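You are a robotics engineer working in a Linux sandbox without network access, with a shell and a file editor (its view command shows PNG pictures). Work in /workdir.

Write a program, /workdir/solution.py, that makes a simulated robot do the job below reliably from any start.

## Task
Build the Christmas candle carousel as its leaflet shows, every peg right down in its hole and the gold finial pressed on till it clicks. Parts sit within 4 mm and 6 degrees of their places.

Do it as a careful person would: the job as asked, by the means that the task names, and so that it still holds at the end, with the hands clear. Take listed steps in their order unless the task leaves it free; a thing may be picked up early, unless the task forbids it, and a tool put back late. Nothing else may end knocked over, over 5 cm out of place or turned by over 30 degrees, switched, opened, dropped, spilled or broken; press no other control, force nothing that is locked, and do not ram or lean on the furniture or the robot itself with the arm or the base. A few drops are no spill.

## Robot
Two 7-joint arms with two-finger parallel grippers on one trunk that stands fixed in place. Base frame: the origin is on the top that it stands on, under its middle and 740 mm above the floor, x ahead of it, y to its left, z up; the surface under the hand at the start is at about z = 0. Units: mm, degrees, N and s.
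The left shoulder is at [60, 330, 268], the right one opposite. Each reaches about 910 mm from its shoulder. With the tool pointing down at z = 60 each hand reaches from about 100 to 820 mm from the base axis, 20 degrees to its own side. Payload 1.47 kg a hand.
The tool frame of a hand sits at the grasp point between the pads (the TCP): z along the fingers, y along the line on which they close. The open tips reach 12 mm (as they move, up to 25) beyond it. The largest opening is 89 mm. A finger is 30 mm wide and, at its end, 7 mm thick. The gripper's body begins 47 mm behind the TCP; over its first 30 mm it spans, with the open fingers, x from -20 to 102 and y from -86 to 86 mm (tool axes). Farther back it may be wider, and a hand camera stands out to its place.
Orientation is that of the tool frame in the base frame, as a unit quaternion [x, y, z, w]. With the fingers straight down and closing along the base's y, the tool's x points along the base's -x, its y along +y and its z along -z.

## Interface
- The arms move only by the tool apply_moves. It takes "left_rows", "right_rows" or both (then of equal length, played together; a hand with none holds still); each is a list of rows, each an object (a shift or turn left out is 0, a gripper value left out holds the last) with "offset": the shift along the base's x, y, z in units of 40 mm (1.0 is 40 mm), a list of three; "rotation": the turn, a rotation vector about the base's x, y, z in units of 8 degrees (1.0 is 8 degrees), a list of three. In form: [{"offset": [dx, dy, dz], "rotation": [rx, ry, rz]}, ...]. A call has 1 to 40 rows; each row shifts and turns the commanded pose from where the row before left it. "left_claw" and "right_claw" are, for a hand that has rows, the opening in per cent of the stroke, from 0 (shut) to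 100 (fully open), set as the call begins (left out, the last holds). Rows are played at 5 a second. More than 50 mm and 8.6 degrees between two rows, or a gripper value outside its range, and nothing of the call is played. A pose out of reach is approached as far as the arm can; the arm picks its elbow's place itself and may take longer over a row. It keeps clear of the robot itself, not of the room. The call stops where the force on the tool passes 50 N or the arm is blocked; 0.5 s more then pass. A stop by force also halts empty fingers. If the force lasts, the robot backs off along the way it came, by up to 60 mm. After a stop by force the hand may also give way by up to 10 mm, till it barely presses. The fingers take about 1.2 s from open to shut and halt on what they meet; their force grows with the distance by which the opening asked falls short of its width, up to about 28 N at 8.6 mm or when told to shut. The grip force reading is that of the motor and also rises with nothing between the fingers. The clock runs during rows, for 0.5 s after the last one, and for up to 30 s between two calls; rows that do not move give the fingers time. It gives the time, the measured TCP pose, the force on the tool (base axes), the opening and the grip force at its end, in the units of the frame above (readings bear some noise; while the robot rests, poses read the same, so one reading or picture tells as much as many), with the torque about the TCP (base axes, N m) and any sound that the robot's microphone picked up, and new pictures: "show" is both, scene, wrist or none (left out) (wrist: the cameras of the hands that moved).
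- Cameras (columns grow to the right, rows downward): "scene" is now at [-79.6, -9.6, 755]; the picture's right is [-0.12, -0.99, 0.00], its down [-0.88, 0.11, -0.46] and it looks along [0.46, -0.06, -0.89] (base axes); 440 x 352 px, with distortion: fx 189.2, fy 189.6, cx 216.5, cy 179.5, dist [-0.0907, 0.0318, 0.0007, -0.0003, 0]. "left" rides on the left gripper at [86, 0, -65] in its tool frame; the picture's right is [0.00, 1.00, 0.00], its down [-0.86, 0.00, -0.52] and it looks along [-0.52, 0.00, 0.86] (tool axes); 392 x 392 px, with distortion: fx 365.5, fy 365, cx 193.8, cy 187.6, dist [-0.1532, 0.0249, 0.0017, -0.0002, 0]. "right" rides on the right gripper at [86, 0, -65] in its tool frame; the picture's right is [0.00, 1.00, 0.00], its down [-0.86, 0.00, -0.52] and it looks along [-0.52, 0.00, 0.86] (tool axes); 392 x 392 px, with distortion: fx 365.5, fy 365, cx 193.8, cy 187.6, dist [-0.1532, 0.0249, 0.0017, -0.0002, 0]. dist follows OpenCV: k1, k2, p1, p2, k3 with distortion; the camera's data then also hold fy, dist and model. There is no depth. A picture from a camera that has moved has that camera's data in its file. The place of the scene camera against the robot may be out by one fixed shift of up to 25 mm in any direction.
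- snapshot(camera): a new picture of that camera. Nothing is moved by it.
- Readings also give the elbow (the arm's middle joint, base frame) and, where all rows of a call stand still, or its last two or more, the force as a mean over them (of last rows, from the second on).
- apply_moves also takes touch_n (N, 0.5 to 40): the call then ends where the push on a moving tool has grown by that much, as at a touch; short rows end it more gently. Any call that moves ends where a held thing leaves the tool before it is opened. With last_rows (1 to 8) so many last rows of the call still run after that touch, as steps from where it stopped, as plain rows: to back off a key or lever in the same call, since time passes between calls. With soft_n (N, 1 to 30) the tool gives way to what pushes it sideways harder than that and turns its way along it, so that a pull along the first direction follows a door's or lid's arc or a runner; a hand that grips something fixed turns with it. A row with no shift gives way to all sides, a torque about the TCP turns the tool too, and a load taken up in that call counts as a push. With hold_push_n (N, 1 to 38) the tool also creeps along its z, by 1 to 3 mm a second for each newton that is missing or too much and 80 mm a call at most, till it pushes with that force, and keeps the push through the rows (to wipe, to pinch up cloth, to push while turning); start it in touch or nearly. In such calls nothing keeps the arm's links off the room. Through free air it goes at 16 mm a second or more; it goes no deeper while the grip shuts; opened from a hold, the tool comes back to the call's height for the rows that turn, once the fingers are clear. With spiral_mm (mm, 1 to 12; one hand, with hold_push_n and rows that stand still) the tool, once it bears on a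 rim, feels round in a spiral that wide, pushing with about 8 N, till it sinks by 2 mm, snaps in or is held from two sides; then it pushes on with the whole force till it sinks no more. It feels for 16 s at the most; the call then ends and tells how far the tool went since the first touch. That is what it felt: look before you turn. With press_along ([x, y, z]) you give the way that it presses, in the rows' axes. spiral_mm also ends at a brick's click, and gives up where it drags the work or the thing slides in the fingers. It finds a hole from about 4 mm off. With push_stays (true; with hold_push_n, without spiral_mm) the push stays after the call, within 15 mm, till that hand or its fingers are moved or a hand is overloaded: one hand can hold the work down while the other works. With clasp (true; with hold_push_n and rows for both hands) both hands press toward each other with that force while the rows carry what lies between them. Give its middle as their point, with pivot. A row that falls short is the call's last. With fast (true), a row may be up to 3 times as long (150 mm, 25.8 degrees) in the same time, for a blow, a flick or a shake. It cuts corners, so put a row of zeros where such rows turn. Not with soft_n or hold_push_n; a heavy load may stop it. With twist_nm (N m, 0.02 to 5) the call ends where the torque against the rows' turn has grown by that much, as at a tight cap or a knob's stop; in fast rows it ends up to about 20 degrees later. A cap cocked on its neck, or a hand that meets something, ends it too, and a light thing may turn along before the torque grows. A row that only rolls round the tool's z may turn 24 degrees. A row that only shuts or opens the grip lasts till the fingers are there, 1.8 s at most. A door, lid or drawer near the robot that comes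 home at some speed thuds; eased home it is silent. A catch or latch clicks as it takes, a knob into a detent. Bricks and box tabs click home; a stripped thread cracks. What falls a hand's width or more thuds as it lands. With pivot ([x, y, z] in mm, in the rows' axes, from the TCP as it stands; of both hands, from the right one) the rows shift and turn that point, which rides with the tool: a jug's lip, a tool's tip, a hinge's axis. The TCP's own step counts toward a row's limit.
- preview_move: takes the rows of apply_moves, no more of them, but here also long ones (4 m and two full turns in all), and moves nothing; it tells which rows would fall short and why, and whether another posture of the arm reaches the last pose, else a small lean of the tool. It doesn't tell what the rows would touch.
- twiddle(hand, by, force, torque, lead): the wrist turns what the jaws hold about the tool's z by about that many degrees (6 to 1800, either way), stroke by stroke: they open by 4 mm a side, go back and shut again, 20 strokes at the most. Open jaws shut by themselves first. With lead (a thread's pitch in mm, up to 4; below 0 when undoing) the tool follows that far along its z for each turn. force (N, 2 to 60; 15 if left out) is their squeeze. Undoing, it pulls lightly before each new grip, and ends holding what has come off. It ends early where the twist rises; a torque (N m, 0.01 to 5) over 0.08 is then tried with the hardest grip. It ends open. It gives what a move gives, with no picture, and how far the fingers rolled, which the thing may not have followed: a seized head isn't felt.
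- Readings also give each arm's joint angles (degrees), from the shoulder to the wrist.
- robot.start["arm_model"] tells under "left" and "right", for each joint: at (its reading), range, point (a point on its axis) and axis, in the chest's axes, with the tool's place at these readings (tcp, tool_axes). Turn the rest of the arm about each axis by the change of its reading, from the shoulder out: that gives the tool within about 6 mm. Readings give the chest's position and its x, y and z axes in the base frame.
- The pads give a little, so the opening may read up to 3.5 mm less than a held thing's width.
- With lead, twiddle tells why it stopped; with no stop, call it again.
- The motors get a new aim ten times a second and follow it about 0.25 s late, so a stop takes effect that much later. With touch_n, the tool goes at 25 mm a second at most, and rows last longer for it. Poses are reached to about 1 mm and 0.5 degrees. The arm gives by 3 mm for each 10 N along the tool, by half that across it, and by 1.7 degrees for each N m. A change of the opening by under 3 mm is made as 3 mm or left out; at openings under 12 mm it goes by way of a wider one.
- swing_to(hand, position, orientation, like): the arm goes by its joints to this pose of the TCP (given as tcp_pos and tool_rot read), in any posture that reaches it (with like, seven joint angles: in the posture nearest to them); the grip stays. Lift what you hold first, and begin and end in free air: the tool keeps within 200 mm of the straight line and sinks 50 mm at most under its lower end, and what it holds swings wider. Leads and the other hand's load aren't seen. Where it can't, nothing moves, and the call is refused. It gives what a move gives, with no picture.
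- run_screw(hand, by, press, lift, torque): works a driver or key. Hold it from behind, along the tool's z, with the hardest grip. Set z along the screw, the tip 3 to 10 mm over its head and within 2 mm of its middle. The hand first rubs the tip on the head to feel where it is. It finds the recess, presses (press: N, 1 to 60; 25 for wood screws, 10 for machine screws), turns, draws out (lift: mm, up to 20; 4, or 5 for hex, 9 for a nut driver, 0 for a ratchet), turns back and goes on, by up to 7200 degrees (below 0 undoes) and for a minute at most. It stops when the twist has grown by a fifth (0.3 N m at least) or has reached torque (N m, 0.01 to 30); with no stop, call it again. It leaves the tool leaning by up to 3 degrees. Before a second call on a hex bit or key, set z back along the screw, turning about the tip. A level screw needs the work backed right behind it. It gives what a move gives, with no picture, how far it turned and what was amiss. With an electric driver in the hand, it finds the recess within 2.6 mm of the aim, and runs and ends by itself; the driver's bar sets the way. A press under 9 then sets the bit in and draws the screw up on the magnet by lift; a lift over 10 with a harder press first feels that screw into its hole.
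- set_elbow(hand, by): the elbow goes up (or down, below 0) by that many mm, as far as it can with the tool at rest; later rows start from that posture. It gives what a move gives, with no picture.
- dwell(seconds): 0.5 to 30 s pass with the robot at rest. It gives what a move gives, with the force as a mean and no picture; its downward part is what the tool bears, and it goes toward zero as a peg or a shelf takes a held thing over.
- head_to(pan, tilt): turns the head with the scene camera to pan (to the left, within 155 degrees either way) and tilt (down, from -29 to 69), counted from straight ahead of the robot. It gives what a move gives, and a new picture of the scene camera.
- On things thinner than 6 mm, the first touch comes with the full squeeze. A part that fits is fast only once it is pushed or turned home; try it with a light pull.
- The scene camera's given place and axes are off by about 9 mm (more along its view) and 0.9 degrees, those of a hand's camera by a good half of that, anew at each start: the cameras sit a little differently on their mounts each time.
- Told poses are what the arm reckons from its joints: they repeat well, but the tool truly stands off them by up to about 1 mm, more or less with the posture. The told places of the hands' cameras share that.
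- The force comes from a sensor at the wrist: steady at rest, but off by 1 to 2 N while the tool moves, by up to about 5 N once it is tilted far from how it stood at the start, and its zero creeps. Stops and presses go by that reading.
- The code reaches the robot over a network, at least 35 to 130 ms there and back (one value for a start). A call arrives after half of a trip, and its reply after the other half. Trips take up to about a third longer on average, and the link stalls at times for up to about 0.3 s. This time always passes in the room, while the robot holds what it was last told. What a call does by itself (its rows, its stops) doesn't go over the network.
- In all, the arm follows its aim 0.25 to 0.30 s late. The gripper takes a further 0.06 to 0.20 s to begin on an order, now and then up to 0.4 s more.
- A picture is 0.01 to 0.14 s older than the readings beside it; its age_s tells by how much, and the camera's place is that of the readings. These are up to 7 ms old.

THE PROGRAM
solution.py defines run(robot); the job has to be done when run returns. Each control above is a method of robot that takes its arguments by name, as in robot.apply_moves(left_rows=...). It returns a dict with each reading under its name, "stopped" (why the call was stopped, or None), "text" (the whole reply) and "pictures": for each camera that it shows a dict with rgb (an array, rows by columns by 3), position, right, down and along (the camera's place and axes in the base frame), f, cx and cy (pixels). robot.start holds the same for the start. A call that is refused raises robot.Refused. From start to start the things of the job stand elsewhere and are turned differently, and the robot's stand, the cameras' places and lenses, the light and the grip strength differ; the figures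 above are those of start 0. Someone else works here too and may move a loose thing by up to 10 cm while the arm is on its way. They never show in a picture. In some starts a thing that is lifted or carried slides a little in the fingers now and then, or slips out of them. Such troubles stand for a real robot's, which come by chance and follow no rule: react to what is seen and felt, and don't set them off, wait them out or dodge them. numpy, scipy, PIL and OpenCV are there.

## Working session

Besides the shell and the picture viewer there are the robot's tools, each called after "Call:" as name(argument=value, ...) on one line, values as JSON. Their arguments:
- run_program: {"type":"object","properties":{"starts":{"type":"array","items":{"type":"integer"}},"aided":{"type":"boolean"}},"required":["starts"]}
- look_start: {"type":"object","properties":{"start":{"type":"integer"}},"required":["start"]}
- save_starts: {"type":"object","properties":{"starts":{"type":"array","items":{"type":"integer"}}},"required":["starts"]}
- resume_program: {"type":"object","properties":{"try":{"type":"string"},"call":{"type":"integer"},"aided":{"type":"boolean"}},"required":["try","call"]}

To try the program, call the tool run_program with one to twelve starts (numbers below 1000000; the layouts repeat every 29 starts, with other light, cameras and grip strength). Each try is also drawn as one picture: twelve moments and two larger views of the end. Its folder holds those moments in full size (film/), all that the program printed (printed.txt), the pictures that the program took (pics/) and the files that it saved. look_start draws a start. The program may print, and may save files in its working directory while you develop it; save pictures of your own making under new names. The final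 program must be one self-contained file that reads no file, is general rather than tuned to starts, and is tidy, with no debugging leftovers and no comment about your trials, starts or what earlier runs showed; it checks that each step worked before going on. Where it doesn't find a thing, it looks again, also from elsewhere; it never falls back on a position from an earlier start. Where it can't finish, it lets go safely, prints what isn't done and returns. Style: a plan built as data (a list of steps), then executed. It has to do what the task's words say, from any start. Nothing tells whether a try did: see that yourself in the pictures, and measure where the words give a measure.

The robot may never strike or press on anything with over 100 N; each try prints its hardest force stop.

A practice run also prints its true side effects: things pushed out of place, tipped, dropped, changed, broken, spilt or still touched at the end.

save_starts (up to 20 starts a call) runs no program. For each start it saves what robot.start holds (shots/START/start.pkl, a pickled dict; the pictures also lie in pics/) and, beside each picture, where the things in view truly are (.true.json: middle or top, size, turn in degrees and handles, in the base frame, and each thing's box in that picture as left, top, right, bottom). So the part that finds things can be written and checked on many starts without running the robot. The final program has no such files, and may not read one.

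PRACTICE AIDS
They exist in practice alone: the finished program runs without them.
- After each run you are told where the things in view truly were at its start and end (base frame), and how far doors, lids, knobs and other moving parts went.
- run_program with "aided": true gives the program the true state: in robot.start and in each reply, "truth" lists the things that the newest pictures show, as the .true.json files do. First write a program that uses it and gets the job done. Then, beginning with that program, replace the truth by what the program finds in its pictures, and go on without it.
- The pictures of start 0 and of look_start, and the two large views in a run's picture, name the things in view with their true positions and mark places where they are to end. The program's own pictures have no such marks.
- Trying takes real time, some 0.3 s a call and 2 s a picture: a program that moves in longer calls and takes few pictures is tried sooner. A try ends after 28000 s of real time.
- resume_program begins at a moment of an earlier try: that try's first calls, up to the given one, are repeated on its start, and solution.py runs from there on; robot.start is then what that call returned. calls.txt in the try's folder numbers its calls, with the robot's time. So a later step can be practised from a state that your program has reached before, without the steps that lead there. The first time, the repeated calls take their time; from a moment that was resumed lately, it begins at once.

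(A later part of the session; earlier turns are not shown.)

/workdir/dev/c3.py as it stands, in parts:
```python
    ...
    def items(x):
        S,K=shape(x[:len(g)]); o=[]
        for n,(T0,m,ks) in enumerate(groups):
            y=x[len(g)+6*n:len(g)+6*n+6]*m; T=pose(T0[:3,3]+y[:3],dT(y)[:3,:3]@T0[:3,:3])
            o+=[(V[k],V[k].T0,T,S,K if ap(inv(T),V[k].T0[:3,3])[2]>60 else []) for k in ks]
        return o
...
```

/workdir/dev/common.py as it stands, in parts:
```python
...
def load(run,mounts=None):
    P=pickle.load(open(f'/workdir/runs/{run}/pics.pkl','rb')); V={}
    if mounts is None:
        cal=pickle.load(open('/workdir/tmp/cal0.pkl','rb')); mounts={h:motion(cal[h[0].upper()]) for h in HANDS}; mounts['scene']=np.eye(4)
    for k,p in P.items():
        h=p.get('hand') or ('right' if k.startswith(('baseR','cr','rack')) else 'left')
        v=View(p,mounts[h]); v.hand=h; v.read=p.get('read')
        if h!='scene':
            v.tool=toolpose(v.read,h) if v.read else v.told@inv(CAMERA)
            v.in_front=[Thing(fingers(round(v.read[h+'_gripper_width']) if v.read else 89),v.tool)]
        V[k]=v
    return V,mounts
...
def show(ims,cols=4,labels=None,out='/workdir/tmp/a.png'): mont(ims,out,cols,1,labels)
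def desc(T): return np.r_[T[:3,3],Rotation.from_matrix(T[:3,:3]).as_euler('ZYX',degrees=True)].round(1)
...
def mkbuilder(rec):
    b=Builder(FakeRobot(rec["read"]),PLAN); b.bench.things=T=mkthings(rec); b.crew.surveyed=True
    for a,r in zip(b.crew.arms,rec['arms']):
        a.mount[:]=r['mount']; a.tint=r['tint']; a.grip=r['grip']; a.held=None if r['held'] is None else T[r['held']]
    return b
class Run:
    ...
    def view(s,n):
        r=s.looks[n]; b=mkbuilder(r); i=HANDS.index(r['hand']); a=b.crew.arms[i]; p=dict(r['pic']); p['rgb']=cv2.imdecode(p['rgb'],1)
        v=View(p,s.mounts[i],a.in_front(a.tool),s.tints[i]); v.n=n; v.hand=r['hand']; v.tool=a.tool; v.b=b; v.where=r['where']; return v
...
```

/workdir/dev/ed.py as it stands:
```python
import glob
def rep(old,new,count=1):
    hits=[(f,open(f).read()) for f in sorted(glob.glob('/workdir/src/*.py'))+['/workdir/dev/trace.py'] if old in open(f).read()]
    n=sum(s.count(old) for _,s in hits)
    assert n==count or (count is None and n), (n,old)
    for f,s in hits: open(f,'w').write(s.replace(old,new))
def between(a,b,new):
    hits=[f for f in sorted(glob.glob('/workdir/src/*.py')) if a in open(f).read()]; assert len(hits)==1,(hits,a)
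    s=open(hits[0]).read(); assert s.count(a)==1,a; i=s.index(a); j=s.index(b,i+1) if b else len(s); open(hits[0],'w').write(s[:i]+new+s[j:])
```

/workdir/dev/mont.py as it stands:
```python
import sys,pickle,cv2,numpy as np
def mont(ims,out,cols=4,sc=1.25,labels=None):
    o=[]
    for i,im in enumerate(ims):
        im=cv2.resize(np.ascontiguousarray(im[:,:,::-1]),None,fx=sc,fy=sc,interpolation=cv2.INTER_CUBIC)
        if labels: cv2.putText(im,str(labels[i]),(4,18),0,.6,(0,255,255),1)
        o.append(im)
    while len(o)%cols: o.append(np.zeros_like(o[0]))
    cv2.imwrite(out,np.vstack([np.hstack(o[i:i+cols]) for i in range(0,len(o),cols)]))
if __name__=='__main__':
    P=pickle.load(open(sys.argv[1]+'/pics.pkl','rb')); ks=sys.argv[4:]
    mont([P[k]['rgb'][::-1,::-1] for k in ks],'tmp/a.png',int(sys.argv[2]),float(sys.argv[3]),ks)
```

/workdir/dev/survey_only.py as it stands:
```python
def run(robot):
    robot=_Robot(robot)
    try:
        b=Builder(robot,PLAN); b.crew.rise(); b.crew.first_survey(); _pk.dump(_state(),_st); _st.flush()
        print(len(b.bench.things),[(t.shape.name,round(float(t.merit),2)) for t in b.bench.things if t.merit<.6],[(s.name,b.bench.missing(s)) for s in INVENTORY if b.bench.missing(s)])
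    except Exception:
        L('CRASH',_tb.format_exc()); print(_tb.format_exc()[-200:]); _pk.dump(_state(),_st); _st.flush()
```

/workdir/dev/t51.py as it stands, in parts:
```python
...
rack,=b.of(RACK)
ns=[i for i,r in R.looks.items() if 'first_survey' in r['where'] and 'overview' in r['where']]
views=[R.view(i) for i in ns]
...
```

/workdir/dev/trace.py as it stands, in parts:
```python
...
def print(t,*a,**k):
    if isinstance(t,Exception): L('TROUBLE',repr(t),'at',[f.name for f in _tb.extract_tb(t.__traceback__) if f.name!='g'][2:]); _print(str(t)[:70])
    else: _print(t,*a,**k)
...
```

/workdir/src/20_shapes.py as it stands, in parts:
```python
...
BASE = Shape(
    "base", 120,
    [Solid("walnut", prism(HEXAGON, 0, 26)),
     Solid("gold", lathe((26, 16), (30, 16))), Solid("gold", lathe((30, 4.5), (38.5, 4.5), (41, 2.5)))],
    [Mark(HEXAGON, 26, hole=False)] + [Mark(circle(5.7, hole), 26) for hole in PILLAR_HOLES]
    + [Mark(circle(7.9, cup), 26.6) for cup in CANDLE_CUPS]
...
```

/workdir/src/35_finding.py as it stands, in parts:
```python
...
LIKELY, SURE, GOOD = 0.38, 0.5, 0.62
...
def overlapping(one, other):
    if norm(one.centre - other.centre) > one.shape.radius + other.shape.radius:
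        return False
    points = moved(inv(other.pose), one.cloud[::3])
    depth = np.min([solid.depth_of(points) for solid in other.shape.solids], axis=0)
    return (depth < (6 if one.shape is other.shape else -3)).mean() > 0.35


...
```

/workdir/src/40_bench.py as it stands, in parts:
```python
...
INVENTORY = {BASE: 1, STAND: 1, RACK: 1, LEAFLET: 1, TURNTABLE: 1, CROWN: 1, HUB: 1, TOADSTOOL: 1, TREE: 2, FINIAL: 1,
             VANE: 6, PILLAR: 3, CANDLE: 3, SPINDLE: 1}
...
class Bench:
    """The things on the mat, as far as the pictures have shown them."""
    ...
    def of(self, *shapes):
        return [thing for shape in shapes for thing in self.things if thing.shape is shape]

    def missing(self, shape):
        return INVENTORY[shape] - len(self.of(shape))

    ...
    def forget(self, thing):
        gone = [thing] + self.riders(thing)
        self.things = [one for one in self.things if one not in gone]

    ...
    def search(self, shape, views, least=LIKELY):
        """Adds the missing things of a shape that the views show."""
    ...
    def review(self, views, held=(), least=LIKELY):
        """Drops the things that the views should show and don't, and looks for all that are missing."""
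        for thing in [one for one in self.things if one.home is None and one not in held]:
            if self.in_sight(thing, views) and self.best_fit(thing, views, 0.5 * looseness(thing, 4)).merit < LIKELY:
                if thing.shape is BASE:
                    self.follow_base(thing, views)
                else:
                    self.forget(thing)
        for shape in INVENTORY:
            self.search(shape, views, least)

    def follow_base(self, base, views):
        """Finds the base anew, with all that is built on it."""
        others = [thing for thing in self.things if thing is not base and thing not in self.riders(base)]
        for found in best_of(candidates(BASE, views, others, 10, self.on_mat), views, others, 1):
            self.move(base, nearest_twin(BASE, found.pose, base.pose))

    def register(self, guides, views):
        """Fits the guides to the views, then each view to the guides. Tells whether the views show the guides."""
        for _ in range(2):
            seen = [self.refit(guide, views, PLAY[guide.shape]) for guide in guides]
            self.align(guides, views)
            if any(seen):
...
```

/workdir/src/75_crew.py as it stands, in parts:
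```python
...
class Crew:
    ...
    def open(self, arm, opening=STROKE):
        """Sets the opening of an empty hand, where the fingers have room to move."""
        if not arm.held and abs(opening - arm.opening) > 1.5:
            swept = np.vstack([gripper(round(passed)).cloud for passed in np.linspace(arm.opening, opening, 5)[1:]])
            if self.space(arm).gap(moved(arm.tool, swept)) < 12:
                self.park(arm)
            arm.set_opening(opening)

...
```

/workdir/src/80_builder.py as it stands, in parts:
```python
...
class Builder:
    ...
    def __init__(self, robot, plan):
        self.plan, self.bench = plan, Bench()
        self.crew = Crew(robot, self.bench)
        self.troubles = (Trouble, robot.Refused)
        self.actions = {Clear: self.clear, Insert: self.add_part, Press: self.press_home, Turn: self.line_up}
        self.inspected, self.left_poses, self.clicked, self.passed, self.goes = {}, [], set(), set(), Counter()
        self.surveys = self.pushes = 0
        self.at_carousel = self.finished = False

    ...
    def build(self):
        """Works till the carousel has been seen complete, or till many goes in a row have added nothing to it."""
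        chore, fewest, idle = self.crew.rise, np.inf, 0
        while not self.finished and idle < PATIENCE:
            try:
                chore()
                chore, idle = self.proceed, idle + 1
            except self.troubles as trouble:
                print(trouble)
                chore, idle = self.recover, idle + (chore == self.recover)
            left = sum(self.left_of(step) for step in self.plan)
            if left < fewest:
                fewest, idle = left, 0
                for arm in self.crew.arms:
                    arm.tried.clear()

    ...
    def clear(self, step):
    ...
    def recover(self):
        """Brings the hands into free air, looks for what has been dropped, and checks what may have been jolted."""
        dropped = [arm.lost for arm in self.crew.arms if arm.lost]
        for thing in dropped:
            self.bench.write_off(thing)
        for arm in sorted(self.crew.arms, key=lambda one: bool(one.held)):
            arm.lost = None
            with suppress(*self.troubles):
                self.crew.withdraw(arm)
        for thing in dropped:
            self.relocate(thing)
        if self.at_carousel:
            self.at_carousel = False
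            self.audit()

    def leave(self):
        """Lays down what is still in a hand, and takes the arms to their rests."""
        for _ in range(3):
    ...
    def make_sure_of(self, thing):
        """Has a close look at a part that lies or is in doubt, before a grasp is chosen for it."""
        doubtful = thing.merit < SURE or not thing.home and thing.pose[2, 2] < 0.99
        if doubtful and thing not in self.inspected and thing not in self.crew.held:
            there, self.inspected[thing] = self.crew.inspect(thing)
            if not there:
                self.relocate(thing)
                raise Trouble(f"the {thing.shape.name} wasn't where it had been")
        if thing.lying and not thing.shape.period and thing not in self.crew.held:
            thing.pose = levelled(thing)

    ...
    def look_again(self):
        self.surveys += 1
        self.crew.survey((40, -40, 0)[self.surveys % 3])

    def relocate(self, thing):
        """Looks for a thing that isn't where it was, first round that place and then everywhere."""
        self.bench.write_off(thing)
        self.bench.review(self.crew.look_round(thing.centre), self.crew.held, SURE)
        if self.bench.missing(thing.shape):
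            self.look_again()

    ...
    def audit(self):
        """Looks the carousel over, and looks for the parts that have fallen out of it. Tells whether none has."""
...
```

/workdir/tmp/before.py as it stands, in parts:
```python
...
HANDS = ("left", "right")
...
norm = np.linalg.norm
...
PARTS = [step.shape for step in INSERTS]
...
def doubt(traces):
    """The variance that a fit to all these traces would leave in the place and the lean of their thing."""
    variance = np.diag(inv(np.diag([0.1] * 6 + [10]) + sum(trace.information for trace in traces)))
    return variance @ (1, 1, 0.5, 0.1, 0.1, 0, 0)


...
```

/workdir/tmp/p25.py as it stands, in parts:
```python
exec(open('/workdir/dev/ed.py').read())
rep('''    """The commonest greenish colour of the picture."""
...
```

Call:
run_program(starts=[307,327,386,406,367,323,388,366,396,335], aided=true)

```text
start 307: the program ran to its end; ended at 87 s after 103 calls; force stops 0; side effects: none; picture: runs/032_start307/film.png
truly, at the start (base frame, mm): carousel base middle [321.0, -129.0, 21.0], turned -87.0 degrees; round turntable middle [145.0, 57.0, 17.0], turned -180.0 degrees; toadstool middle [214.0, -399.0, 25.0], turned 119.0 degrees; fir tree middle [476.0, -150.0, 32.0], turned -122.0 degrees; fir tree middle [158.0, -146.0, 32.0], turned 161.0 degrees; turned pillar middle [260.0, -282.0, 79.0], turned -88.0 degrees; turned pillar middle [330.0, -280.0, 79.0], turned -88.0 degrees; turned pillar middle [400.0, -278.0, 79.0], turned -88.0 degrees; candle middle [391.0, -330.0, 46.0], turned -88.0 degrees; candle middle [441.0, -329.0, 46.0], turned -88.0 degrees; candle middle [491.0, -327.0, 46.0], turned -88.0 degrees; three-cornered crown middle [480.0, -489.0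, 13.0], turned -174.0 degrees; long spindle middle [470.0, -276.0, 95.0], turned -88.0 degrees; fan hub middle [276.0, 226.0, 12.0], turned -58.0 degrees; fan vane middle [399.0, 378.0, 8.0], turned 11.0 degrees; fan vane middle [430.0, 240.0, 28.0], turned 4.0 degrees
truly, at the end (base frame, mm): carousel base middle [321.0, -129.0, 21.0], turned -87.0 degrees; round turntable middle [145.0, 57.0, 17.0], turned -180.0 degrees; toadstool middle [214.0, -399.0, 25.0], turned 119.0 degrees; fir tree middle [476.0, -150.0, 32.0], turned -122.0 degrees; fir tree middle [158.0, -146.0, 32.0], turned 161.0 degrees; turned pillar middle [260.0, -282.0, 79.0], turned -88.0 degrees; turned pillar middle [330.0, -280.0, 79.0], turned -88.0 degrees; turned pillar middle [400.0, -278.0, 79.0], turned -88.0 degrees; candle middle [391.0, -330.0, 46.0], turned -88.0 degrees; candle middle [441.0, -329.0, 46.0], turned -88.0 degrees; candle middle [491.0, -327.0, 46.0], turned -88.0 degrees; three-cornered crown middle [480.0, -489.0, 13.0], turned -174.0 degrees; long spindle middle [470.0, -276.0, 95.0], turned -88.0 degrees; fan hub middle [276.0, 226.0, 12.0], turned -58.0 degrees; fan vane middle [399.0, 378.0, 8.0], turned 11.0 degrees; fan vane middle [430.0, 240.0, 28.0], turned 4.0 degrees
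24 [('candle', 0.59)] []

start 327: the program ran to its end; ended at 77 s after 104 calls; force stops 0; side effects: none; picture: runs/032_start327/film.png
truly, at the start (base frame, mm): carousel base middle [326.0, -85.0, 21.0], turned -93.0 degrees; round turntable middle [246.0, 112.0, 17.0], turned 137.0 degrees; toadstool middle [500.0, -140.0, 25.0], turned 81.0 degrees; fir tree middle [485.0, -72.0, 32.0], turned -104.0 degrees; fir tree middle [140.0, -214.0, 32.0], turned 40.0 degrees; turned pillar middle [280.0, -244.0, 79.0], turned -87.0 degrees; turned pillar middle [350.0, -241.0, 79.0], turned -87.0 degrees; turned pillar middle [420.0, -237.0, 79.0], turned -87.0 degrees; candle middle [413.0, -290.0, 46.0], turned -87.0 degrees; candle middle [462.0, -287.0, 46.0], turned -87.0 degrees; candle middle [512.0, -285.0, 46.0], turned -87.0 degrees; three-cornered crown middle [285.0, -488.0, 13.0], turned -122.0 degrees; long spindle middle [490.0, -234.0, 95.0], turned -87.0 degrees; fan hub middle [196.0, 416.0, 12.0], turned 154.0 degrees; fan vane middle [472.0, 412.0, 8.0], turned -98.0 degrees; fan vane middle [80.0, 171.0, 8.0], turned -179.0 degrees
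truly, at the end (base frame, mm): carousel base middle [326.0, -85.0, 21.0], turned -93.0 degrees; round turntable middle [246.0, 112.0, 17.0], turned 137.0 degrees; toadstool middle [500.0, -140.0, 25.0], turned 81.0 degrees; fir tree middle [485.0, -72.0, 32.0], turned -104.0 degrees; fir tree middle [140.0, -214.0, 32.0], turned 40.0 degrees; turned pillar middle [280.0, -244.0, 79.0], turned -87.0 degrees; turned pillar middle [350.0, -241.0, 79.0], turned -87.0 degrees; turned pillar middle [420.0, -237.0, 79.0], turned -87.0 degrees; candle middle [413.0, -290.0, 46.0], turned -87.0 degrees; candle middle [462.0, -287.0, 46.0], turned -87.0 degrees; candle middle [512.0, -285.0, 46.0], turned -87.0 degrees; three-cornered crown middle [285.0, -488.0, 13.0], turned -122.0 degrees; long spindle middle [490.0, -234.0, 95.0], turned -87.0 degrees; fan hub middle [196.0, 416.0, 12.0], turned 154.0 degrees; fan vane middle [472.0, 412.0, 8.0], turned -98.0 degrees; fan vane middle [80.0, 171.0, 8.0], turned -179.0 degrees
24 [] []

start 386: the program ran to its end; ended at 81 s after 104 calls; force stops 0; side effects: none; picture: runs/032_start386/film.png
truly, at the start (base frame, mm): carousel base middle [361.0, 158.0, 21.0], turned -91.0 degrees; round turntable middle [247.0, 346.0, 17.0], turned 73.0 degrees; toadstool middle [529.0, -113.0, 25.0], turned -67.0 degrees; fir tree middle [190.0, 160.0, 32.0], turned 90.0 degrees; fir tree middle [553.0, 8.0, 32.0], turned 84.0 degrees; turned pillar middle [212.0, -20.0, 79.0], turned -88.0 degrees; turned pillar middle [282.0, -18.0, 79.0], turned -88.0 degrees; turned pillar middle [352.0, -16.0, 79.0], turned -88.0 degrees; candle middle [344.0, -68.0, 46.0], turned -88.0 degrees; candle middle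 [394.0, -67.0, 46.0], turned -88.0 degrees; candle middle [444.0, -65.0, 46.0], turned -88.0 degrees; three-cornered crown middle [235.0, -232.0, 13.0], turned -100.0 degrees; long spindle middle [422.0, -14.0, 95.0], turned -88.0 degrees; fan hub middle [285.0, 582.0, 12.0], turned 157.0 degrees; fan vane middle [403.0, 694.0, 8.0], turned 13.0 degrees; fan vane middle [426.0, 574.0, 28.0], turned -178.0 degrees
truly, at the end (base frame, mm): carousel base middle [361.0, 158.0, 21.0], turned -91.0 degrees; round turntable middle [247.0, 346.0, 17.0], turned 73.0 degrees; toadstool middle [529.0, -113.0, 25.0], turned -67.0 degrees; fir tree middle [190.0, 160.0, 32.0], turned 90.0 degrees; fir tree middle [553.0, 8.0, 32.0], turned 84.0 degrees; turned pillar middle [212.0, -20.0, 79.0], turned -88.0 degrees; turned pillar middle [282.0, -18.0, 79.0], turned -88.0 degrees; turned pillar middle [352.0, -16.0, 79.0], turned -88.0 degrees; candle middle [344.0, -68.0, 46.0], turned -88.0 degrees; candle middle [394.0, -67.0, 46.0], turned -88.0 degrees; candle middle [444.0, -65.0, 46.0], turned -88.0 degrees; three-cornered crown middle [235.0, -232.0, 13.0], turned -100.0 degrees; long spindle middle [422.0, -14.0, 95.0], turned -88.0 degrees; fan hub middle [285.0, 582.0, 12.0], turned 157.0 degrees; fan vane middle [403.0, 694.0, 8.0], turned 13.0 degrees; fan vane middle [95.0, 522.0, 8.0], turned 121.0 degrees
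24 [('candle', 0.59)] []

start 406: the program ran to its end; ended at 81 s after 104 calls; force stops 0; side effects: none; picture: runs/032_start406/film.png
truly, at the start (base frame, mm): carousel base middle [311.0, -123.0, 21.0], turned -91.0 degrees; round turntable middle [184.0, 81.0, 17.0], turned -72.0 degrees; toadstool middle [146.0, -92.0, 25.0], turned -112.0 degrees; fir tree middle [177.0, -278.0, 32.0], turned -31.0 degrees; fir tree middle [577.0, -220.0, 32.0], turned 21.0 degrees; turned pillar middle [252.0, -271.0, 79.0], turned -89.0 degrees; turned pillar middle [322.0, -269.0, 79.0], turned -89.0 degrees; turned pillar middle [392.0, -267.0, 79.0], turned -89.0 degrees; candle middle [383.0, -320.0, 46.0], turned -89.0 degrees; candle middle [433.0, -319.0, 46.0], turned -89.0 degrees; candle middle [483.0, -317.0, 46.0], turned -89.0 degrees; three-cornered crown middle [519.0, -474.0, 13.0], turned 149.0 degrees; long spindle middle [462.0, -266.0, 95.0], turned -89.0 degrees; fan hub middle [255.0, 213.0, 12.0], turned 169.0 degrees; fan vane middle [314.0, 371.0, 8.0], turned -107.0 degrees; fan vane middle [419.0, 239.0, 28.0], turned 0.0 degrees
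truly, at the end (base frame, mm): carousel base middle [311.0, -123.0, 21.0], turned -91.0 degrees; round turntable middle [184.0, 81.0, 17.0], turned -72.0 degrees; toadstool middle [146.0, -92.0, 25.0], turned -112.0 degrees; fir tree middle [177.0, -278.0, 32.0], turned -31.0 degrees; fir tree middle [577.0, -220.0, 32.0], turned 21.0 degrees; turned pillar middle [252.0, -271.0, 79.0], turned -89.0 degrees; turned pillar middle [322.0, -269.0, 79.0], turned -89.0 degrees; turned pillar middle [392.0, -267.0, 79.0], turned -89.0 degrees; candle middle [383.0, -320.0, 46.0], turned -89.0 degrees; candle middle [433.0, -319.0, 46.0], turned -89.0 degrees; candle middle [483.0, -317.0, 46.0], turned -89.0 degrees; three-cornered crown middle [519.0, -474.0, 13.0], turned 149.0 degrees; long spindle middle [462.0, -266.0, 95.0], turned -89.0 degrees; fan hub middle [255.0, 213.0, 12.0], turned 169.0 degrees; fan vane middle [314.0, 371.0, 8.0], turned -107.0 degrees; fan vane middle [419.0, 239.0, 28.0], turned 0.0 degrees
24 [] []

start 367: the program ran to its end; ended at 90 s after 97 calls; force stops 0; side effects: none; picture: runs/032_start367/film.png
truly, at the start (base frame, mm): carousel base middle [361.0, -175.0, 21.0], turned -85.0 degrees; round turntable middle [138.0, -11.0, 17.0], turned 162.0 degrees; fir tree middle [165.0, -121.0, 32.0], turned -71.0 degrees; turned pillar middle [276.0, -368.0, 79.0], turned -90.0 degrees; turned pillar middle [346.0, -368.0, 79.0], turned -90.0 degrees; turned pillar middle [416.0, -368.0, 79.0], turned -90.0 degrees; candle middle [407.0, -420.0, 46.0], turned -90.0 degrees; candle middle [457.0, -420.0, 46.0], turned -90.0 degrees; candle middle [507.0, -419.0, 46.0], turned -90.0 degrees; three-cornered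 crown middle [361.0, -592.0, 13.0], turned -62.0 degrees; long spindle middle [486.0, -367.0, 95.0], turned -90.0 degrees; fan hub middle [103.0, 205.0, 12.0], turned -138.0 degrees; fan vane middle [398.0, 251.0, 28.0], turned -2.0 degrees; fan vane middle [396.0, 198.0, 28.0], turned -2.0 degrees; fan vane middle [394.0, 144.0, 28.0], turned -2.0 degrees; fan vane middle [275.0, 328.0, 8.0], turned 151.0 degrees
truly, at the end (base frame, mm): carousel base middle [361.0, -175.0, 21.0], turned -85.0 degrees; round turntable middle [138.0, -11.0, 17.0], turned 162.0 degrees; toadstool middle [182.0, -471.0, 25.0], turned 19.0 degrees; fir tree middle [165.0, -121.0, 32.0], turned -71.0 degrees; fir tree middle [171.0, -415.0, 32.0], turned 106.0 degrees; turned pillar middle [276.0, -368.0, 79.0], turned -90.0 degrees; turned pillar middle [346.0, -368.0, 79.0], turned -90.0 degrees; turned pillar middle [416.0, -368.0, 79.0], turned -90.0 degrees; candle middle [407.0, -420.0, 46.0], turned -90.0 degrees; candle middle [457.0, -420.0, 46.0], turned -90.0 degrees; candle middle [507.0, -419.0, 46.0], turned -90.0 degrees; three-cornered crown middle [361.0, -592.0, 13.0], turned -62.0 degrees; long spindle middle [486.0, -367.0, 95.0], turned -90.0 degrees; fan hub middle [103.0, 205.0, 12.0], turned -138.0 degrees; fan vane middle [398.0, 251.0, 28.0], turned -2.0 degrees; fan vane middle [396.0, 198.0, 28.0], turned -2.0 degrees
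24 [] []

start 323: the program ran to its end; ended at 86 s after 102 calls; force stops 0; side effects: none; picture: runs/032_start323/film.png
truly, at the start (base frame, mm): carousel base middle [335.0, 187.0, 21.0], turned -94.0 degrees; round turntable middle [266.0, 384.0, 17.0], turned -83.0 degrees; toadstool middle [167.0, -45.0, 25.0], turned -18.0 degrees; fir tree middle [184.0, 143.0, 32.0], turned 96.0 degrees; fir tree middle [157.0, 28.0, 32.0], turned -161.0 degrees; turned pillar middle [257.0, -29.0, 79.0], turned -80.0 degrees; turned pillar middle [326.0, -17.0, 79.0], turned -80.0 degrees; turned pillar middle [394.0, -4.0, 79.0], turned -80.0 degrees; candle middle [394.0, -57.0, 46.0], turned -80.0 degrees; candle middle [443.0, -49.0, 46.0], turned -80.0 degrees; candle middle [492.0, -40.0, 46.0], turned -80.0 degrees; three-cornered crown middle [370.0, -250.0, 13.0], turned -140.0 degrees; long spindle middle [463.0, 8.0, 95.0], turned -80.0 degrees; fan hub middle [293.0, 492.0, 12.0], turned 175.0 degrees; fan vane middle [255.0, 587.0, 8.0], turned 134.0 degrees; fan vane middle [506.0, 667.0, 8.0], turned -32.0 degrees
truly, at the end (base frame, mm): carousel base middle [335.0, 187.0, 21.0], turned -94.0 degrees; round turntable middle [266.0, 384.0, 17.0], turned -83.0 degrees; toadstool middle [167.0, -45.0, 25.0], turned -18.0 degrees; fir tree middle [184.0, 143.0, 32.0], turned 96.0 degrees; fir tree middle [157.0, 28.0, 32.0], turned -161.0 degrees; turned pillar middle [257.0, -29.0, 79.0], turned -80.0 degrees; turned pillar middle [326.0, -17.0, 79.0], turned -80.0 degrees; turned pillar middle [394.0, -4.0, 79.0], turned -80.0 degrees; candle middle [394.0, -57.0, 46.0], turned -80.0 degrees; candle middle [443.0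, -49.0, 46.0], turned -80.0 degrees; candle middle [492.0, -40.0, 46.0], turned -80.0 degrees; three-cornered crown middle [370.0, -250.0, 13.0], turned -140.0 degrees; long spindle middle [463.0, 8.0, 95.0], turned -80.0 degrees; fan hub middle [293.0, 492.0, 12.0], turned 175.0 degrees; fan vane middle [255.0, 587.0, 8.0], turned 134.0 degrees; fan vane middle [506.0, 667.0, 8.0], turned -32.0 degrees
24 [('candle', 0.52)] []

start 388: the program ran to its end; ended at 86 s after 103 calls; force stops 0; side effects: none; picture: runs/032_start388/film.png
truly, at the start (base frame, mm): carousel base middle [349.0, 159.0, 21.0], turned -88.0 degrees; round turntable middle [54.0, 601.0, 17.0], turned -74.0 degrees; toadstool middle [222.0, -153.0, 25.0], turned -53.0 degrees; fir tree middle [151.0, 204.0, 32.0], turned 175.0 degrees; fir tree middle [569.0, -71.0, 32.0], turned 70.0 degrees; turned pillar middle [209.0, -11.0, 79.0], turned -93.0 degrees; turned pillar middle [279.0, -15.0, 79.0], turned -93.0 degrees; turned pillar middle [349.0, -18.0, 79.0], turned -93.0 degrees; candle middle [337.0, -70.0, 46.0], turned -93.0 degrees; candle middle [387.0, -72.0, 46.0], turned -93.0 degrees; candle middle [437.0, -75.0, 46.0], turned -93.0 degrees; three-cornered crown middle [389.0, -250.0, 13.0], turned 50.0 degrees; long spindle middle [419.0, -22.0, 95.0], turned -93.0 degrees; fan vane middle [521.0, 675.0, 8.0], turned -39.0 degrees; fan vane middle [427.0, 528.0, 28.0], turned 2.0 degrees; fan vane middle [428.0, 474.0, 28.0], turned 2.0 degrees
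truly, at the end (base frame, mm): carousel base middle [349.0, 159.0, 21.0], turned -88.0 degrees; round turntable middle [54.0, 601.0, 17.0], turned -74.0 degrees; toadstool middle [222.0, -153.0, 25.0], turned -53.0 degrees; fir tree middle [151.0, 204.0, 32.0], turned 175.0 degrees; fir tree middle [569.0, -71.0, 32.0], turned 70.0 degrees; turned pillar middle [209.0, -11.0, 79.0], turned -93.0 degrees; turned pillar middle [279.0, -15.0, 79.0], turned -93.0 degrees; turned pillar middle [349.0, -18.0, 79.0], turned -93.0 degrees; candle middle [337.0, -70.0, 46.0], turned -93.0 degrees; candle middle [387.0, -72.0, 46.0], turned -93.0 degrees; candle middle [437.0, -75.0, 46.0], turned -93.0 degrees; three-cornered crown middle [389.0, -250.0, 13.0], turned 50.0 degrees; long spindle middle [419.0, -22.0, 95.0], turned -93.0 degrees; fan hub middle [184.0, 638.0, 12.0], turned 103.0 degrees; fan vane middle [521.0, 675.0, 8.0], turned -39.0 degrees; fan vane middle [427.0, 528.0, 28.0], turned 2.0 degrees
24 [('candle', 0.59), ('candle', 0.59), ('candle', 0.53)] []

start 366: the program ran to its end; ended at 87 s after 100 calls; force stops 0; side effects: none; picture: runs/032_start366/film.png
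truly, at the start (base frame, mm): carousel base middle [312.0, 31.0, 21.0], turned -81.0 degrees; round turntable middle [83.0, 179.0, 17.0], turned -164.0 degrees; toadstool middle [541.0, -106.0, 25.0], turned 122.0 degrees; fir tree middle [293.0, -271.0, 32.0], turned -118.0 degrees; fir tree middle [166.0, -122.0, 32.0], turned 143.0 degrees; turned pillar middle [270.0, -132.0, 79.0], turned -90.0 degrees; turned pillar middle [340.0, -132.0, 79.0], turned -90.0 degrees; turned pillar middle [410.0, -132.0, 79.0], turned -90.0 degrees; candle middle [400.0, -184.0, 46.0], turned -90.0 degrees; candle middle [450.0, -185.0, 46.0], turned -90.0 degrees; candle middle [500.0, -185.0, 46.0], turned -90.0 degrees; three-cornered crown middle [251.0, -421.0, 13.0], turned 96.0 degrees; long spindle middle [480.0, -133.0, 95.0], turned -90.0 degrees; fan hub middle [190.0, 410.0, 12.0], turned -79.0 degrees; fan vane middle [383.0, 517.0, 13.0], turned -37.0 degrees; fan vane middle [300.0, 225.0, 8.0], turned -120.0 degrees
truly, at the end (base frame, mm): carousel base middle [312.0, 31.0, 21.0], turned -81.0 degrees; round turntable middle [83.0, 179.0, 17.0], turned -164.0 degrees; toadstool middle [541.0, -106.0, 25.0], turned 122.0 degrees; fir tree middle [293.0, -271.0, 32.0], turned -118.0 degrees; fir tree middle [166.0, -122.0, 32.0], turned 143.0 degrees; turned pillar middle [270.0, -132.0, 79.0], turned -90.0 degrees; turned pillar middle [340.0, -132.0, 79.0], turned -90.0 degrees; turned pillar middle [410.0, -132.0, 79.0], turned -90.0 degrees; candle middle [400.0, -184.0, 46.0], turned -90.0 degrees; candle middle [450.0, -185.0, 46.0], turned -90.0 degrees; candle middle [500.0, -185.0, 46.0], turned -90.0 degrees; three-cornered crown middle [251.0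, -421.0, 13.0], turned 96.0 degrees; long spindle middle [480.0, -133.0, 95.0], turned -90.0 degrees; fan hub middle [190.0, 410.0, 12.0], turned -79.0 degrees; fan vane middle [383.0, 517.0, 13.0], turned -37.0 degrees; fan vane middle [300.0, 225.0, 8.0], turned -120.0 degrees
24 [] []

start 396: the program ran to its end; ended at 82 s after 97 calls; force stops 0; side effects: none; picture: runs/032_start396/film.png
truly, at the start (base frame, mm): carousel base middle [361.0, -175.0, 21.0], turned -85.0 degrees; round turntable middle [138.0, -11.0, 17.0], turned 162.0 degrees; fir tree middle [165.0, -121.0, 32.0], turned -71.0 degrees; turned pillar middle [276.0, -368.0, 79.0], turned -90.0 degrees; turned pillar middle [346.0, -368.0, 79.0], turned -90.0 degrees; turned pillar middle [416.0, -368.0, 79.0], turned -90.0 degrees; candle middle [407.0, -420.0, 46.0], turned -90.0 degrees; candle middle [457.0, -420.0, 46.0], turned -90.0 degrees; candle middle [507.0, -419.0, 46.0], turned -90.0 degrees; three-cornered crown middle [361.0, -592.0, 13.0], turned -62.0 degrees; long spindle middle [486.0, -367.0, 95.0], turned -90.0 degrees; fan hub middle [103.0, 205.0, 12.0], turned -138.0 degrees; fan vane middle [398.0, 251.0, 28.0], turned -2.0 degrees; fan vane middle [396.0, 198.0, 28.0], turned -2.0 degrees; fan vane middle [394.0, 144.0, 28.0], turned -2.0 degrees; fan vane middle [275.0, 328.0, 8.0], turned 151.0 degrees
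truly, at the end (base frame, mm): carousel base middle [361.0, -175.0, 21.0], turned -85.0 degrees; round turntable middle [138.0, -11.0, 17.0], turned 162.0 degrees; toadstool middle [182.0, -471.0, 25.0], turned 19.0 degrees; fir tree middle [165.0, -121.0, 32.0], turned -71.0 degrees; fir tree middle [171.0, -415.0, 32.0], turned 106.0 degrees; turned pillar middle [276.0, -368.0, 79.0], turned -90.0 degrees; turned pillar middle [346.0, -368.0, 79.0], turned -90.0 degrees; turned pillar middle [416.0, -368.0, 79.0], turned -90.0 degrees; candle middle [407.0, -420.0, 46.0], turned -90.0 degrees; candle middle [457.0, -420.0, 46.0], turned -90.0 degrees; candle middle [507.0, -419.0, 46.0], turned -90.0 degrees; three-cornered crown middle [361.0, -592.0, 13.0], turned -62.0 degrees; long spindle middle [486.0, -367.0, 95.0], turned -90.0 degrees; fan hub middle [103.0, 205.0, 12.0], turned -138.0 degrees; fan vane middle [398.0, 251.0, 28.0], turned -2.0 degrees; fan vane middle [396.0, 198.0, 28.0], turned -2.0 degrees
24 [('candle', 0.59)] []

start 335: the program ran to its end; ended at 88 s after 101 calls; force stops 0; side effects: none; picture: runs/032_start335/film.png
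truly, at the start (base frame, mm): carousel base middle [335.0, -132.0, 21.0], turned -85.0 degrees; round turntable middle [138.0, 95.0, 17.0], turned 24.0 degrees; fir tree middle [177.0, -241.0, 32.0], turned 145.0 degrees; turned pillar middle [250.0, -284.0, 79.0], turned -90.0 degrees; turned pillar middle [320.0, -284.0, 79.0], turned -90.0 degrees; turned pillar middle [390.0, -284.0, 79.0], turned -90.0 degrees; candle middle [380.0, -336.0, 46.0], turned -90.0 degrees; candle middle [430.0, -336.0, 46.0], turned -90.0 degrees; candle middle [480.0, -336.0, 46.0], turned -90.0 degrees; three-cornered crown middle [420.0, -479.0, 13.0], turned 7.0 degrees; long spindle middle [460.0, -284.0, 95.0], turned -90.0 degrees; fan hub middle [269.0, 133.0, 12.0], turned 130.0 degrees; fan vane middle [446.0, 412.0, 7.0], turned 35.0 degrees; fan vane middle [206.0, 328.0, 8.0], turned 131.0 degrees; fan vane middle [308.0, 243.0, 8.0], turned -106.0 degrees; fan vane middle [418.0, 195.0, 29.0], turned 144.0 degrees
truly, at the end (base frame, mm): carousel base middle [335.0, -132.0, 21.0], turned -85.0 degrees; round turntable middle [138.0, 95.0, 17.0], turned 24.0 degrees; toadstool middle [191.0, -444.0, 25.0], turned 54.0 degrees; fir tree middle [177.0, -241.0, 32.0], turned 145.0 degrees; fir tree middle [245.0, -433.0, 32.0], turned -24.0 degrees; turned pillar middle [250.0, -284.0, 79.0], turned -90.0 degrees; turned pillar middle [320.0, -284.0, 79.0], turned -90.0 degrees; turned pillar middle [390.0, -284.0, 79.0], turned -90.0 degrees; candle middle [380.0, -336.0, 46.0], turned -90.0 degrees; candle middle [430.0, -336.0, 46.0], turned -90.0 degrees; three-cornered crown middle [420.0, -479.0, 13.0], turned 7.0 degrees; long spindle middle [460.0,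 -284.0, 95.0], turned -90.0 degrees; fan hub middle [269.0, 133.0, 12.0], turned 130.0 degrees; fan vane middle [446.0, 412.0, 7.0], turned 35.0 degrees; fan vane middle [206.0, 328.0, 8.0], turned 131.0 degrees; fan vane middle [308.0, 243.0, 8.0], turned -106.0 degrees
24 [('candle', 0.58)] []
```

```bash
cd /workdir && cat > dev/t53.py <<'E'
exec(open('/workdir/dev/common.py').read())
ims=[];lab=[]
for name,ns in (('032_start307',(1,2,6,8,9)),('032_start388',(1,2,6,7,8)),('032_start327',(1,2,6,8,9))):
    R=Run(name); b=mkbuilder(R.states[-1]).bench; print(name,R.tints,[round(float(t.merit),2) for t in b.things])
    for n in ns: ims.append(cv2.resize(cv2.imdecode(R.looks[n]['pic']['rgb'],1),(320,320))); lab.append(f'{name[-3:]} {n}')
show(ims,5,lab)
# brightness of mat per look over runs
for d in sorted(glob.glob('runs/026*')):
    R=Run(d[5:]); out={h:[] for h in HANDS}
    for n,r in R.looks.items():
        im=cv2.imdecode(r['pic']['rgb'],1); out[r['hand']].append((im.max(2)>250).mean())
    print(d,{h:np.percentile(v,[50,90,100]).round(3).tolist() for h,v in out.items()})
E
python3 dev/t53.py
```

```text
032_start307 [array([-0.13,  0.08], dtype=float32), array([-0.14,  0.09], dtype=float32)] [0.9, 0.83, 0.87, 0.87, 0.84, 0.74, 0.66, 0.61, 0.59, 0.81, 0.71, 0.69, 0.68, 0.67, 0.73, 0.73, 0.79, 0.72, 0.73, 0.91, 0.86, 0.76, 0.82, 0.72]
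032_start388 [array([-0.17,  0.12], dtype=float32), array([-0.13,  0.15], dtype=float32)] [0.91, 0.81, 0.89, 0.86, 0.84, 0.76, 0.59, 0.59, 0.53, 0.85, 0.9, 0.83, 0.79, 0.74, 0.74, 0.77, 0.86, 0.78, 0.86, 0.86, 0.72, 0.92, 0.9, 0.79]
032_start327 [array([-0.31,  0.01], dtype=float32), array([-0.14,  0.1 ], dtype=float32)] [0.91, 0.86, 0.91, 0.9, 0.89, 0.84, 0.72, 0.7, 0.67, 0.79, 0.91, 0.89, 0.87, 0.81, 0.77, 0.85, 0.87, 0.82, 0.92, 0.91, 0.77, 0.92, 0.88, 0.8]
runs/026_start116 {'left': [0.0, 0.007, 0.021], 'right': [0.0, 0.001, 0.013]}
runs/026_start117 {'left': [0.0, 0.004, 0.044], 'right': [0.0, 0.007, 0.037]}
runs/026_start118 {'left': [0.0, 0.001, 0.014], 'right': [0.0, 0.003, 0.015]}
runs/026_start119 {'left': [0.0, 0.0, 0.005], 'right': [0.0, 0.006, 0.024]}
runs/026_start120 {'left': [0.081, 0.157, 0.369], 'right': [0.0, 0.001, 0.004]}
runs/026_start121 {'left': [0.0, 0.002, 0.009], 'right': [0.0, 0.002, 0.009]}
runs/026_start122 {'left': [0.0, 0.0, 0.0], 'right': [0.0, 0.006, 0.048]}
runs/026_start123 {'left': [0.0, 0.005, 0.027], 'right': [0.0, 0.002, 0.012]}
runs/026_start124 {'left': [0.0, 0.002, 0.014], 'right': [0.0, 0.005, 0.009]}
runs/026_start125 {'left': [0.0, 0.0, 0.012], 'right': [0.0, 0.0, 0.01]}
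```

View /workdir/tmp/a.png

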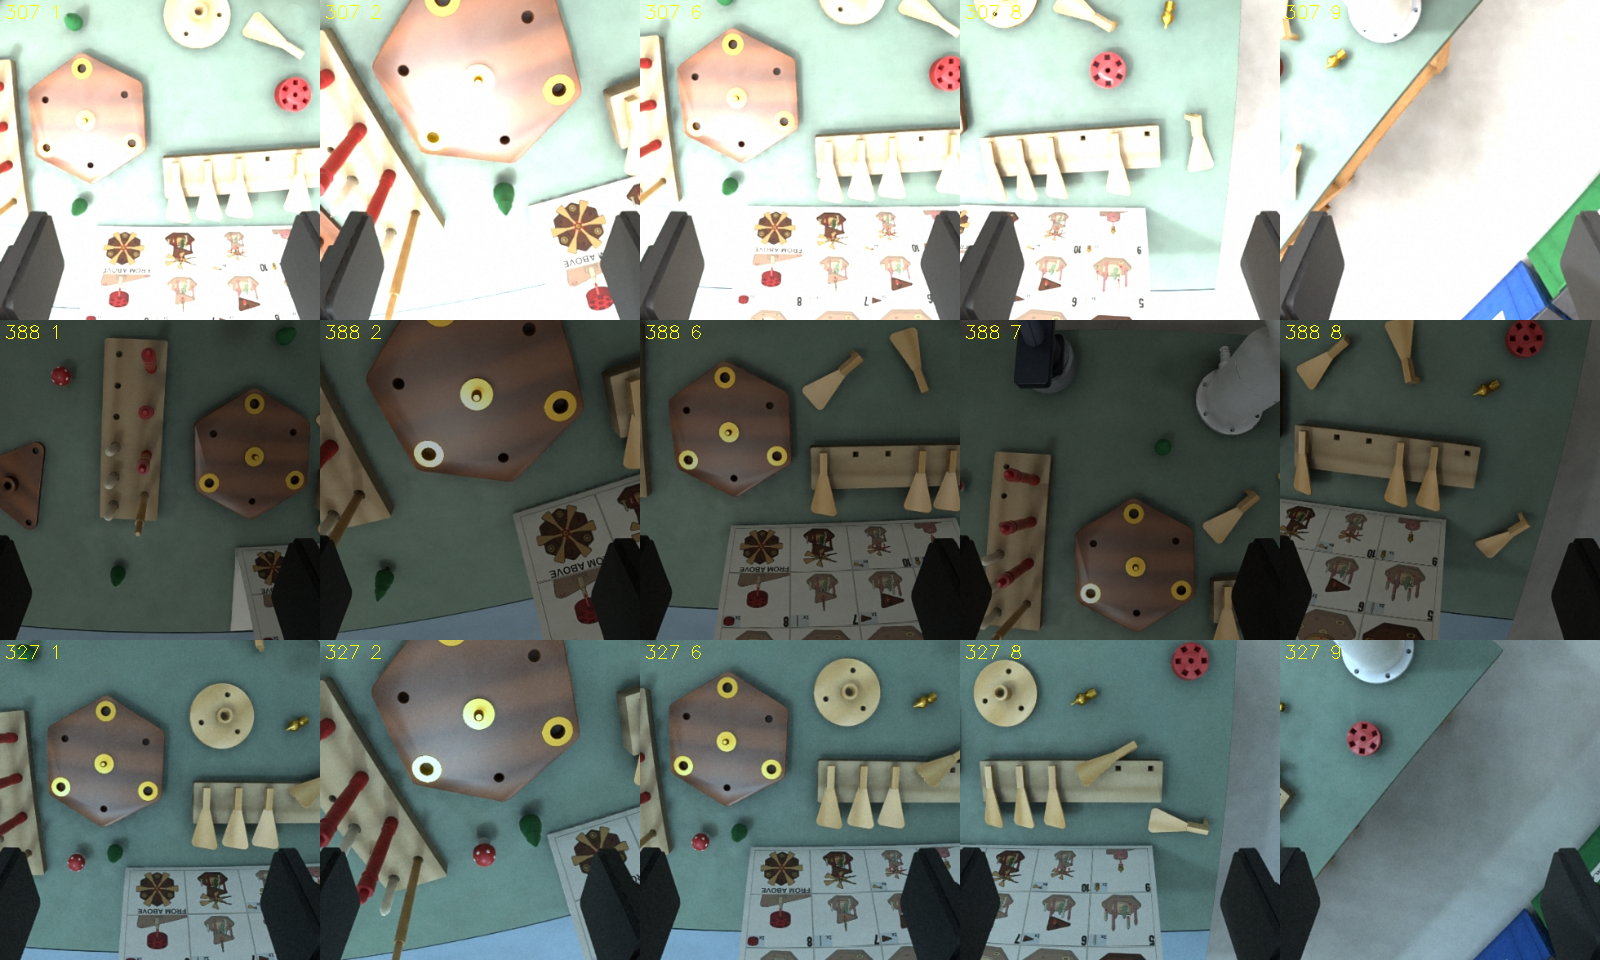

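```bash
cd /workdir && cat > tmp/p26.py <<'E'
exec(open('/workdir/dev/ed.py').read())
rep('''        for shape in INVENTORY:
            self.search(shape, views, least)
''','''        for shape in INVENTORY:
            doubtful = [one for one in self.of(shape) if one.merit < SURE and one.home is None and one not in held]
            if doubtful and shape in PARTS:
                self.outbid(doubtful, shape, views)
            self.search(shape, views, least)

    def outbid(self, doubtful, shape, views):
        """Lets things of the shape that the views show clearly take the place of those that are in doubt."""
        for thing in doubtful:
            self.forget(thing)
        self.search(shape, views, GOOD)
        unmatched = [thing for thing in doubtful if not any(overlapping(thing, other) for other in self.of(shape))]
        self.things += unmatched[:self.missing(shape)]
''')
rep('''            if not there:
                self.relocate(thing)
''','''            if not there or thing.merit < SURE and not thing.home:
                self.relocate(thing)
''')
rep("self.surveys = self.pushes = 0","self.surveys = self.pushes = self.setbacks = 0")
rep("fewest, idle = left, 0\n","fewest, idle, self.setbacks = left, 0, 0\n")
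rep('''        """Brings the hands into free air, looks for what has been dropped, and checks what may have been jolted."""
        dropped =''','''        """Brings the hands into free air, looks for what has been dropped, and checks what may have been jolted.

        Several setbacks in a row suggest that the mat isn't as it is thought to be, so it is then surveyed again.
        """
        self.setbacks += 1
        dropped =''')
rep('''            self.at_carousel = False
            self.audit()
''','''            self.at_carousel = False
            self.audit()
        elif self.setbacks >= 3 and self.crew.surveyed and not self.crew.held:
            self.look_again()
''')
rep('''        self.surveys += 1
''','''        self.surveys, self.setbacks = self.surveys + 1, 0
        self.inspected.clear()
''')
E
python3 tmp/p26.py; grep -n "^PARTS" src/*.py; cat > dev/t54.py <<'E'
# first survey offline with synthetic exposure: t54.py hand gain runs...
exec(open('/workdir/dev/common.py').read())
hands,gain=sys.argv[1],float(sys.argv[2])
runs=sorted(os.path.basename(d) for p in sys.argv[3:] for d in glob.glob('/workdir/runs/'+p))
for name in runs:
    R=Run(name); ns=[i for i,r in R.looks.items() if 'first_survey' in r['where'] and 'overview' in r['where']]
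    R.tints=[None,None]; views=[]
    for i in ns:
        r=R.looks[i]
        if r['hand'][0] in hands:
            im=cv2.imdecode(r['pic']['rgb'],1)*gain
            if gain<1: im=im+np.random.default_rng(i).normal(size=im.shape)*1.5
            r['pic']['rgb']=cv2.imencode('.png',np.uint8(im.clip(0,255)))[1]
        views.append(R.view(i)); R.tints[HANDS.index(r['hand'])]=getattr(views[-1],'mat',views[-1].tint)
    old=mkbuilder(R.states[0]).bench; t0=time.process_time(); first=[]
    for h in HANDS:
        b=Bench(); b.search(BASE,[v for v in views if v.hand==h][:1]); first+=[round(float(t.merit),2) for t in b.things] or [None]
    b=Bench(); b.things=[t for t in old.things if t.shape is BASE]
    b.review(views)
    bad=[(t.shape.name,round(float(t.merit),2),desc(t.pose)[:3].tolist()) for t in old.things if not any(norm(u.centre-t.centre)<6 for u in b.of(t.shape))]
    new=[(t.shape.name,round(float(t.merit),2),desc(t.pose)[:3].tolist()) for t in b.things if not any(norm(u.centre-t.centre)<6 for u in old.of(t.shape))]
    print(name,hands,gain,first,len(b.things),round(time.process_time()-t0),'low',[(t.shape.name,round(float(t.merit),2)) for t in b.things if t.merit<.55],'lost',bad,'new',new,flush=True)
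E
(python3 dev/t54.py r 2.1 026_start11[6-9] 032_start388 032_start396 > tmp/o1.txt 2>&1 &  python3 dev/t54.py lr 0.42 026_start11[6-9] 032_start323 032_start396 > tmp/o2.txt 2>&1; wait); cat tmp/o1.txt tmp/o2.txt
```

```text
src/25_plan.py:71:PARTS = [step.shape for step in INSERTS]
026_start116 r 2.1 [0.92, 0.91] 24 72 low [] lost [('leaflet', 0.79, [510.9, 74.5, 1.2])] new [('leaflet', 0.75, [511.3, 73.2, 0.8])]
026_start117 r 2.1 [0.93, 0.7] 24 79 low [('candle', 0.54), ('candle', 0.5)] lost [] new []
026_start118 r 2.1 [0.89, 0.92] 24 63 low [('finial', 0.55)] lost [] new []
026_start119 r 2.1 [0.9, 0.85] 24 69 low [('candle', 0.52), ('finial', 0.55)] lost [('toadstool', 0.78, [507.6, -135.8, 8.4])] new [('toadstool', 0.78, [486.4, -127.6, 0.0])]
032_start388 r 2.1 [0.9, 0.86] 24 53 low [('candle', 0.53)] lost [] new []
032_start396 r 2.1 [0.93, 0.83] 24 58 low [] lost [] new []
026_start116 lr 0.42 [0.81, 0.74] 23 60 low [('candle', 0.54), ('candle', 0.52)] lost [('leaflet', 0.79, [510.9, 74.5, 1.2]), ('fir tree', 0.91, [576.6, -220.3, 0.1])] new [('leaflet', 0.68, [511.1, 73.5, 0.8])]
026_start117 lr 0.42 [0.84, 0.75] 24 55 low [('candle', 0.53), ('candle', 0.52), ('candle', 0.51)] lost [] new []
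026_start118 lr 0.42 [0.69, 0.77] 24 55 low [('spindle', 0.54), ('candle', 0.54), ('fir tree', 0.49)] lost [] new []
026_start119 lr 0.42 [0.75, 0.72] 24 70 low [('candle', 0.54), ('candle', 0.51), ('candle', 0.49)] lost [] new []
032_start323 lr 0.42 [0.84, 0.75] 24 60 low [('candle', 0.52), ('candle', 0.49)] lost [('crown', 0.82, [358.0, -235.8, -1.1])] new [('crown', 0.71, [358.0, -235.7, -0.8])]
032_start396 lr 0.42 [0.88, 0.73] 24 52 low [('candle', 0.52), ('fir tree', 0.48), ('candle', 0.47)] lost [] new []
```

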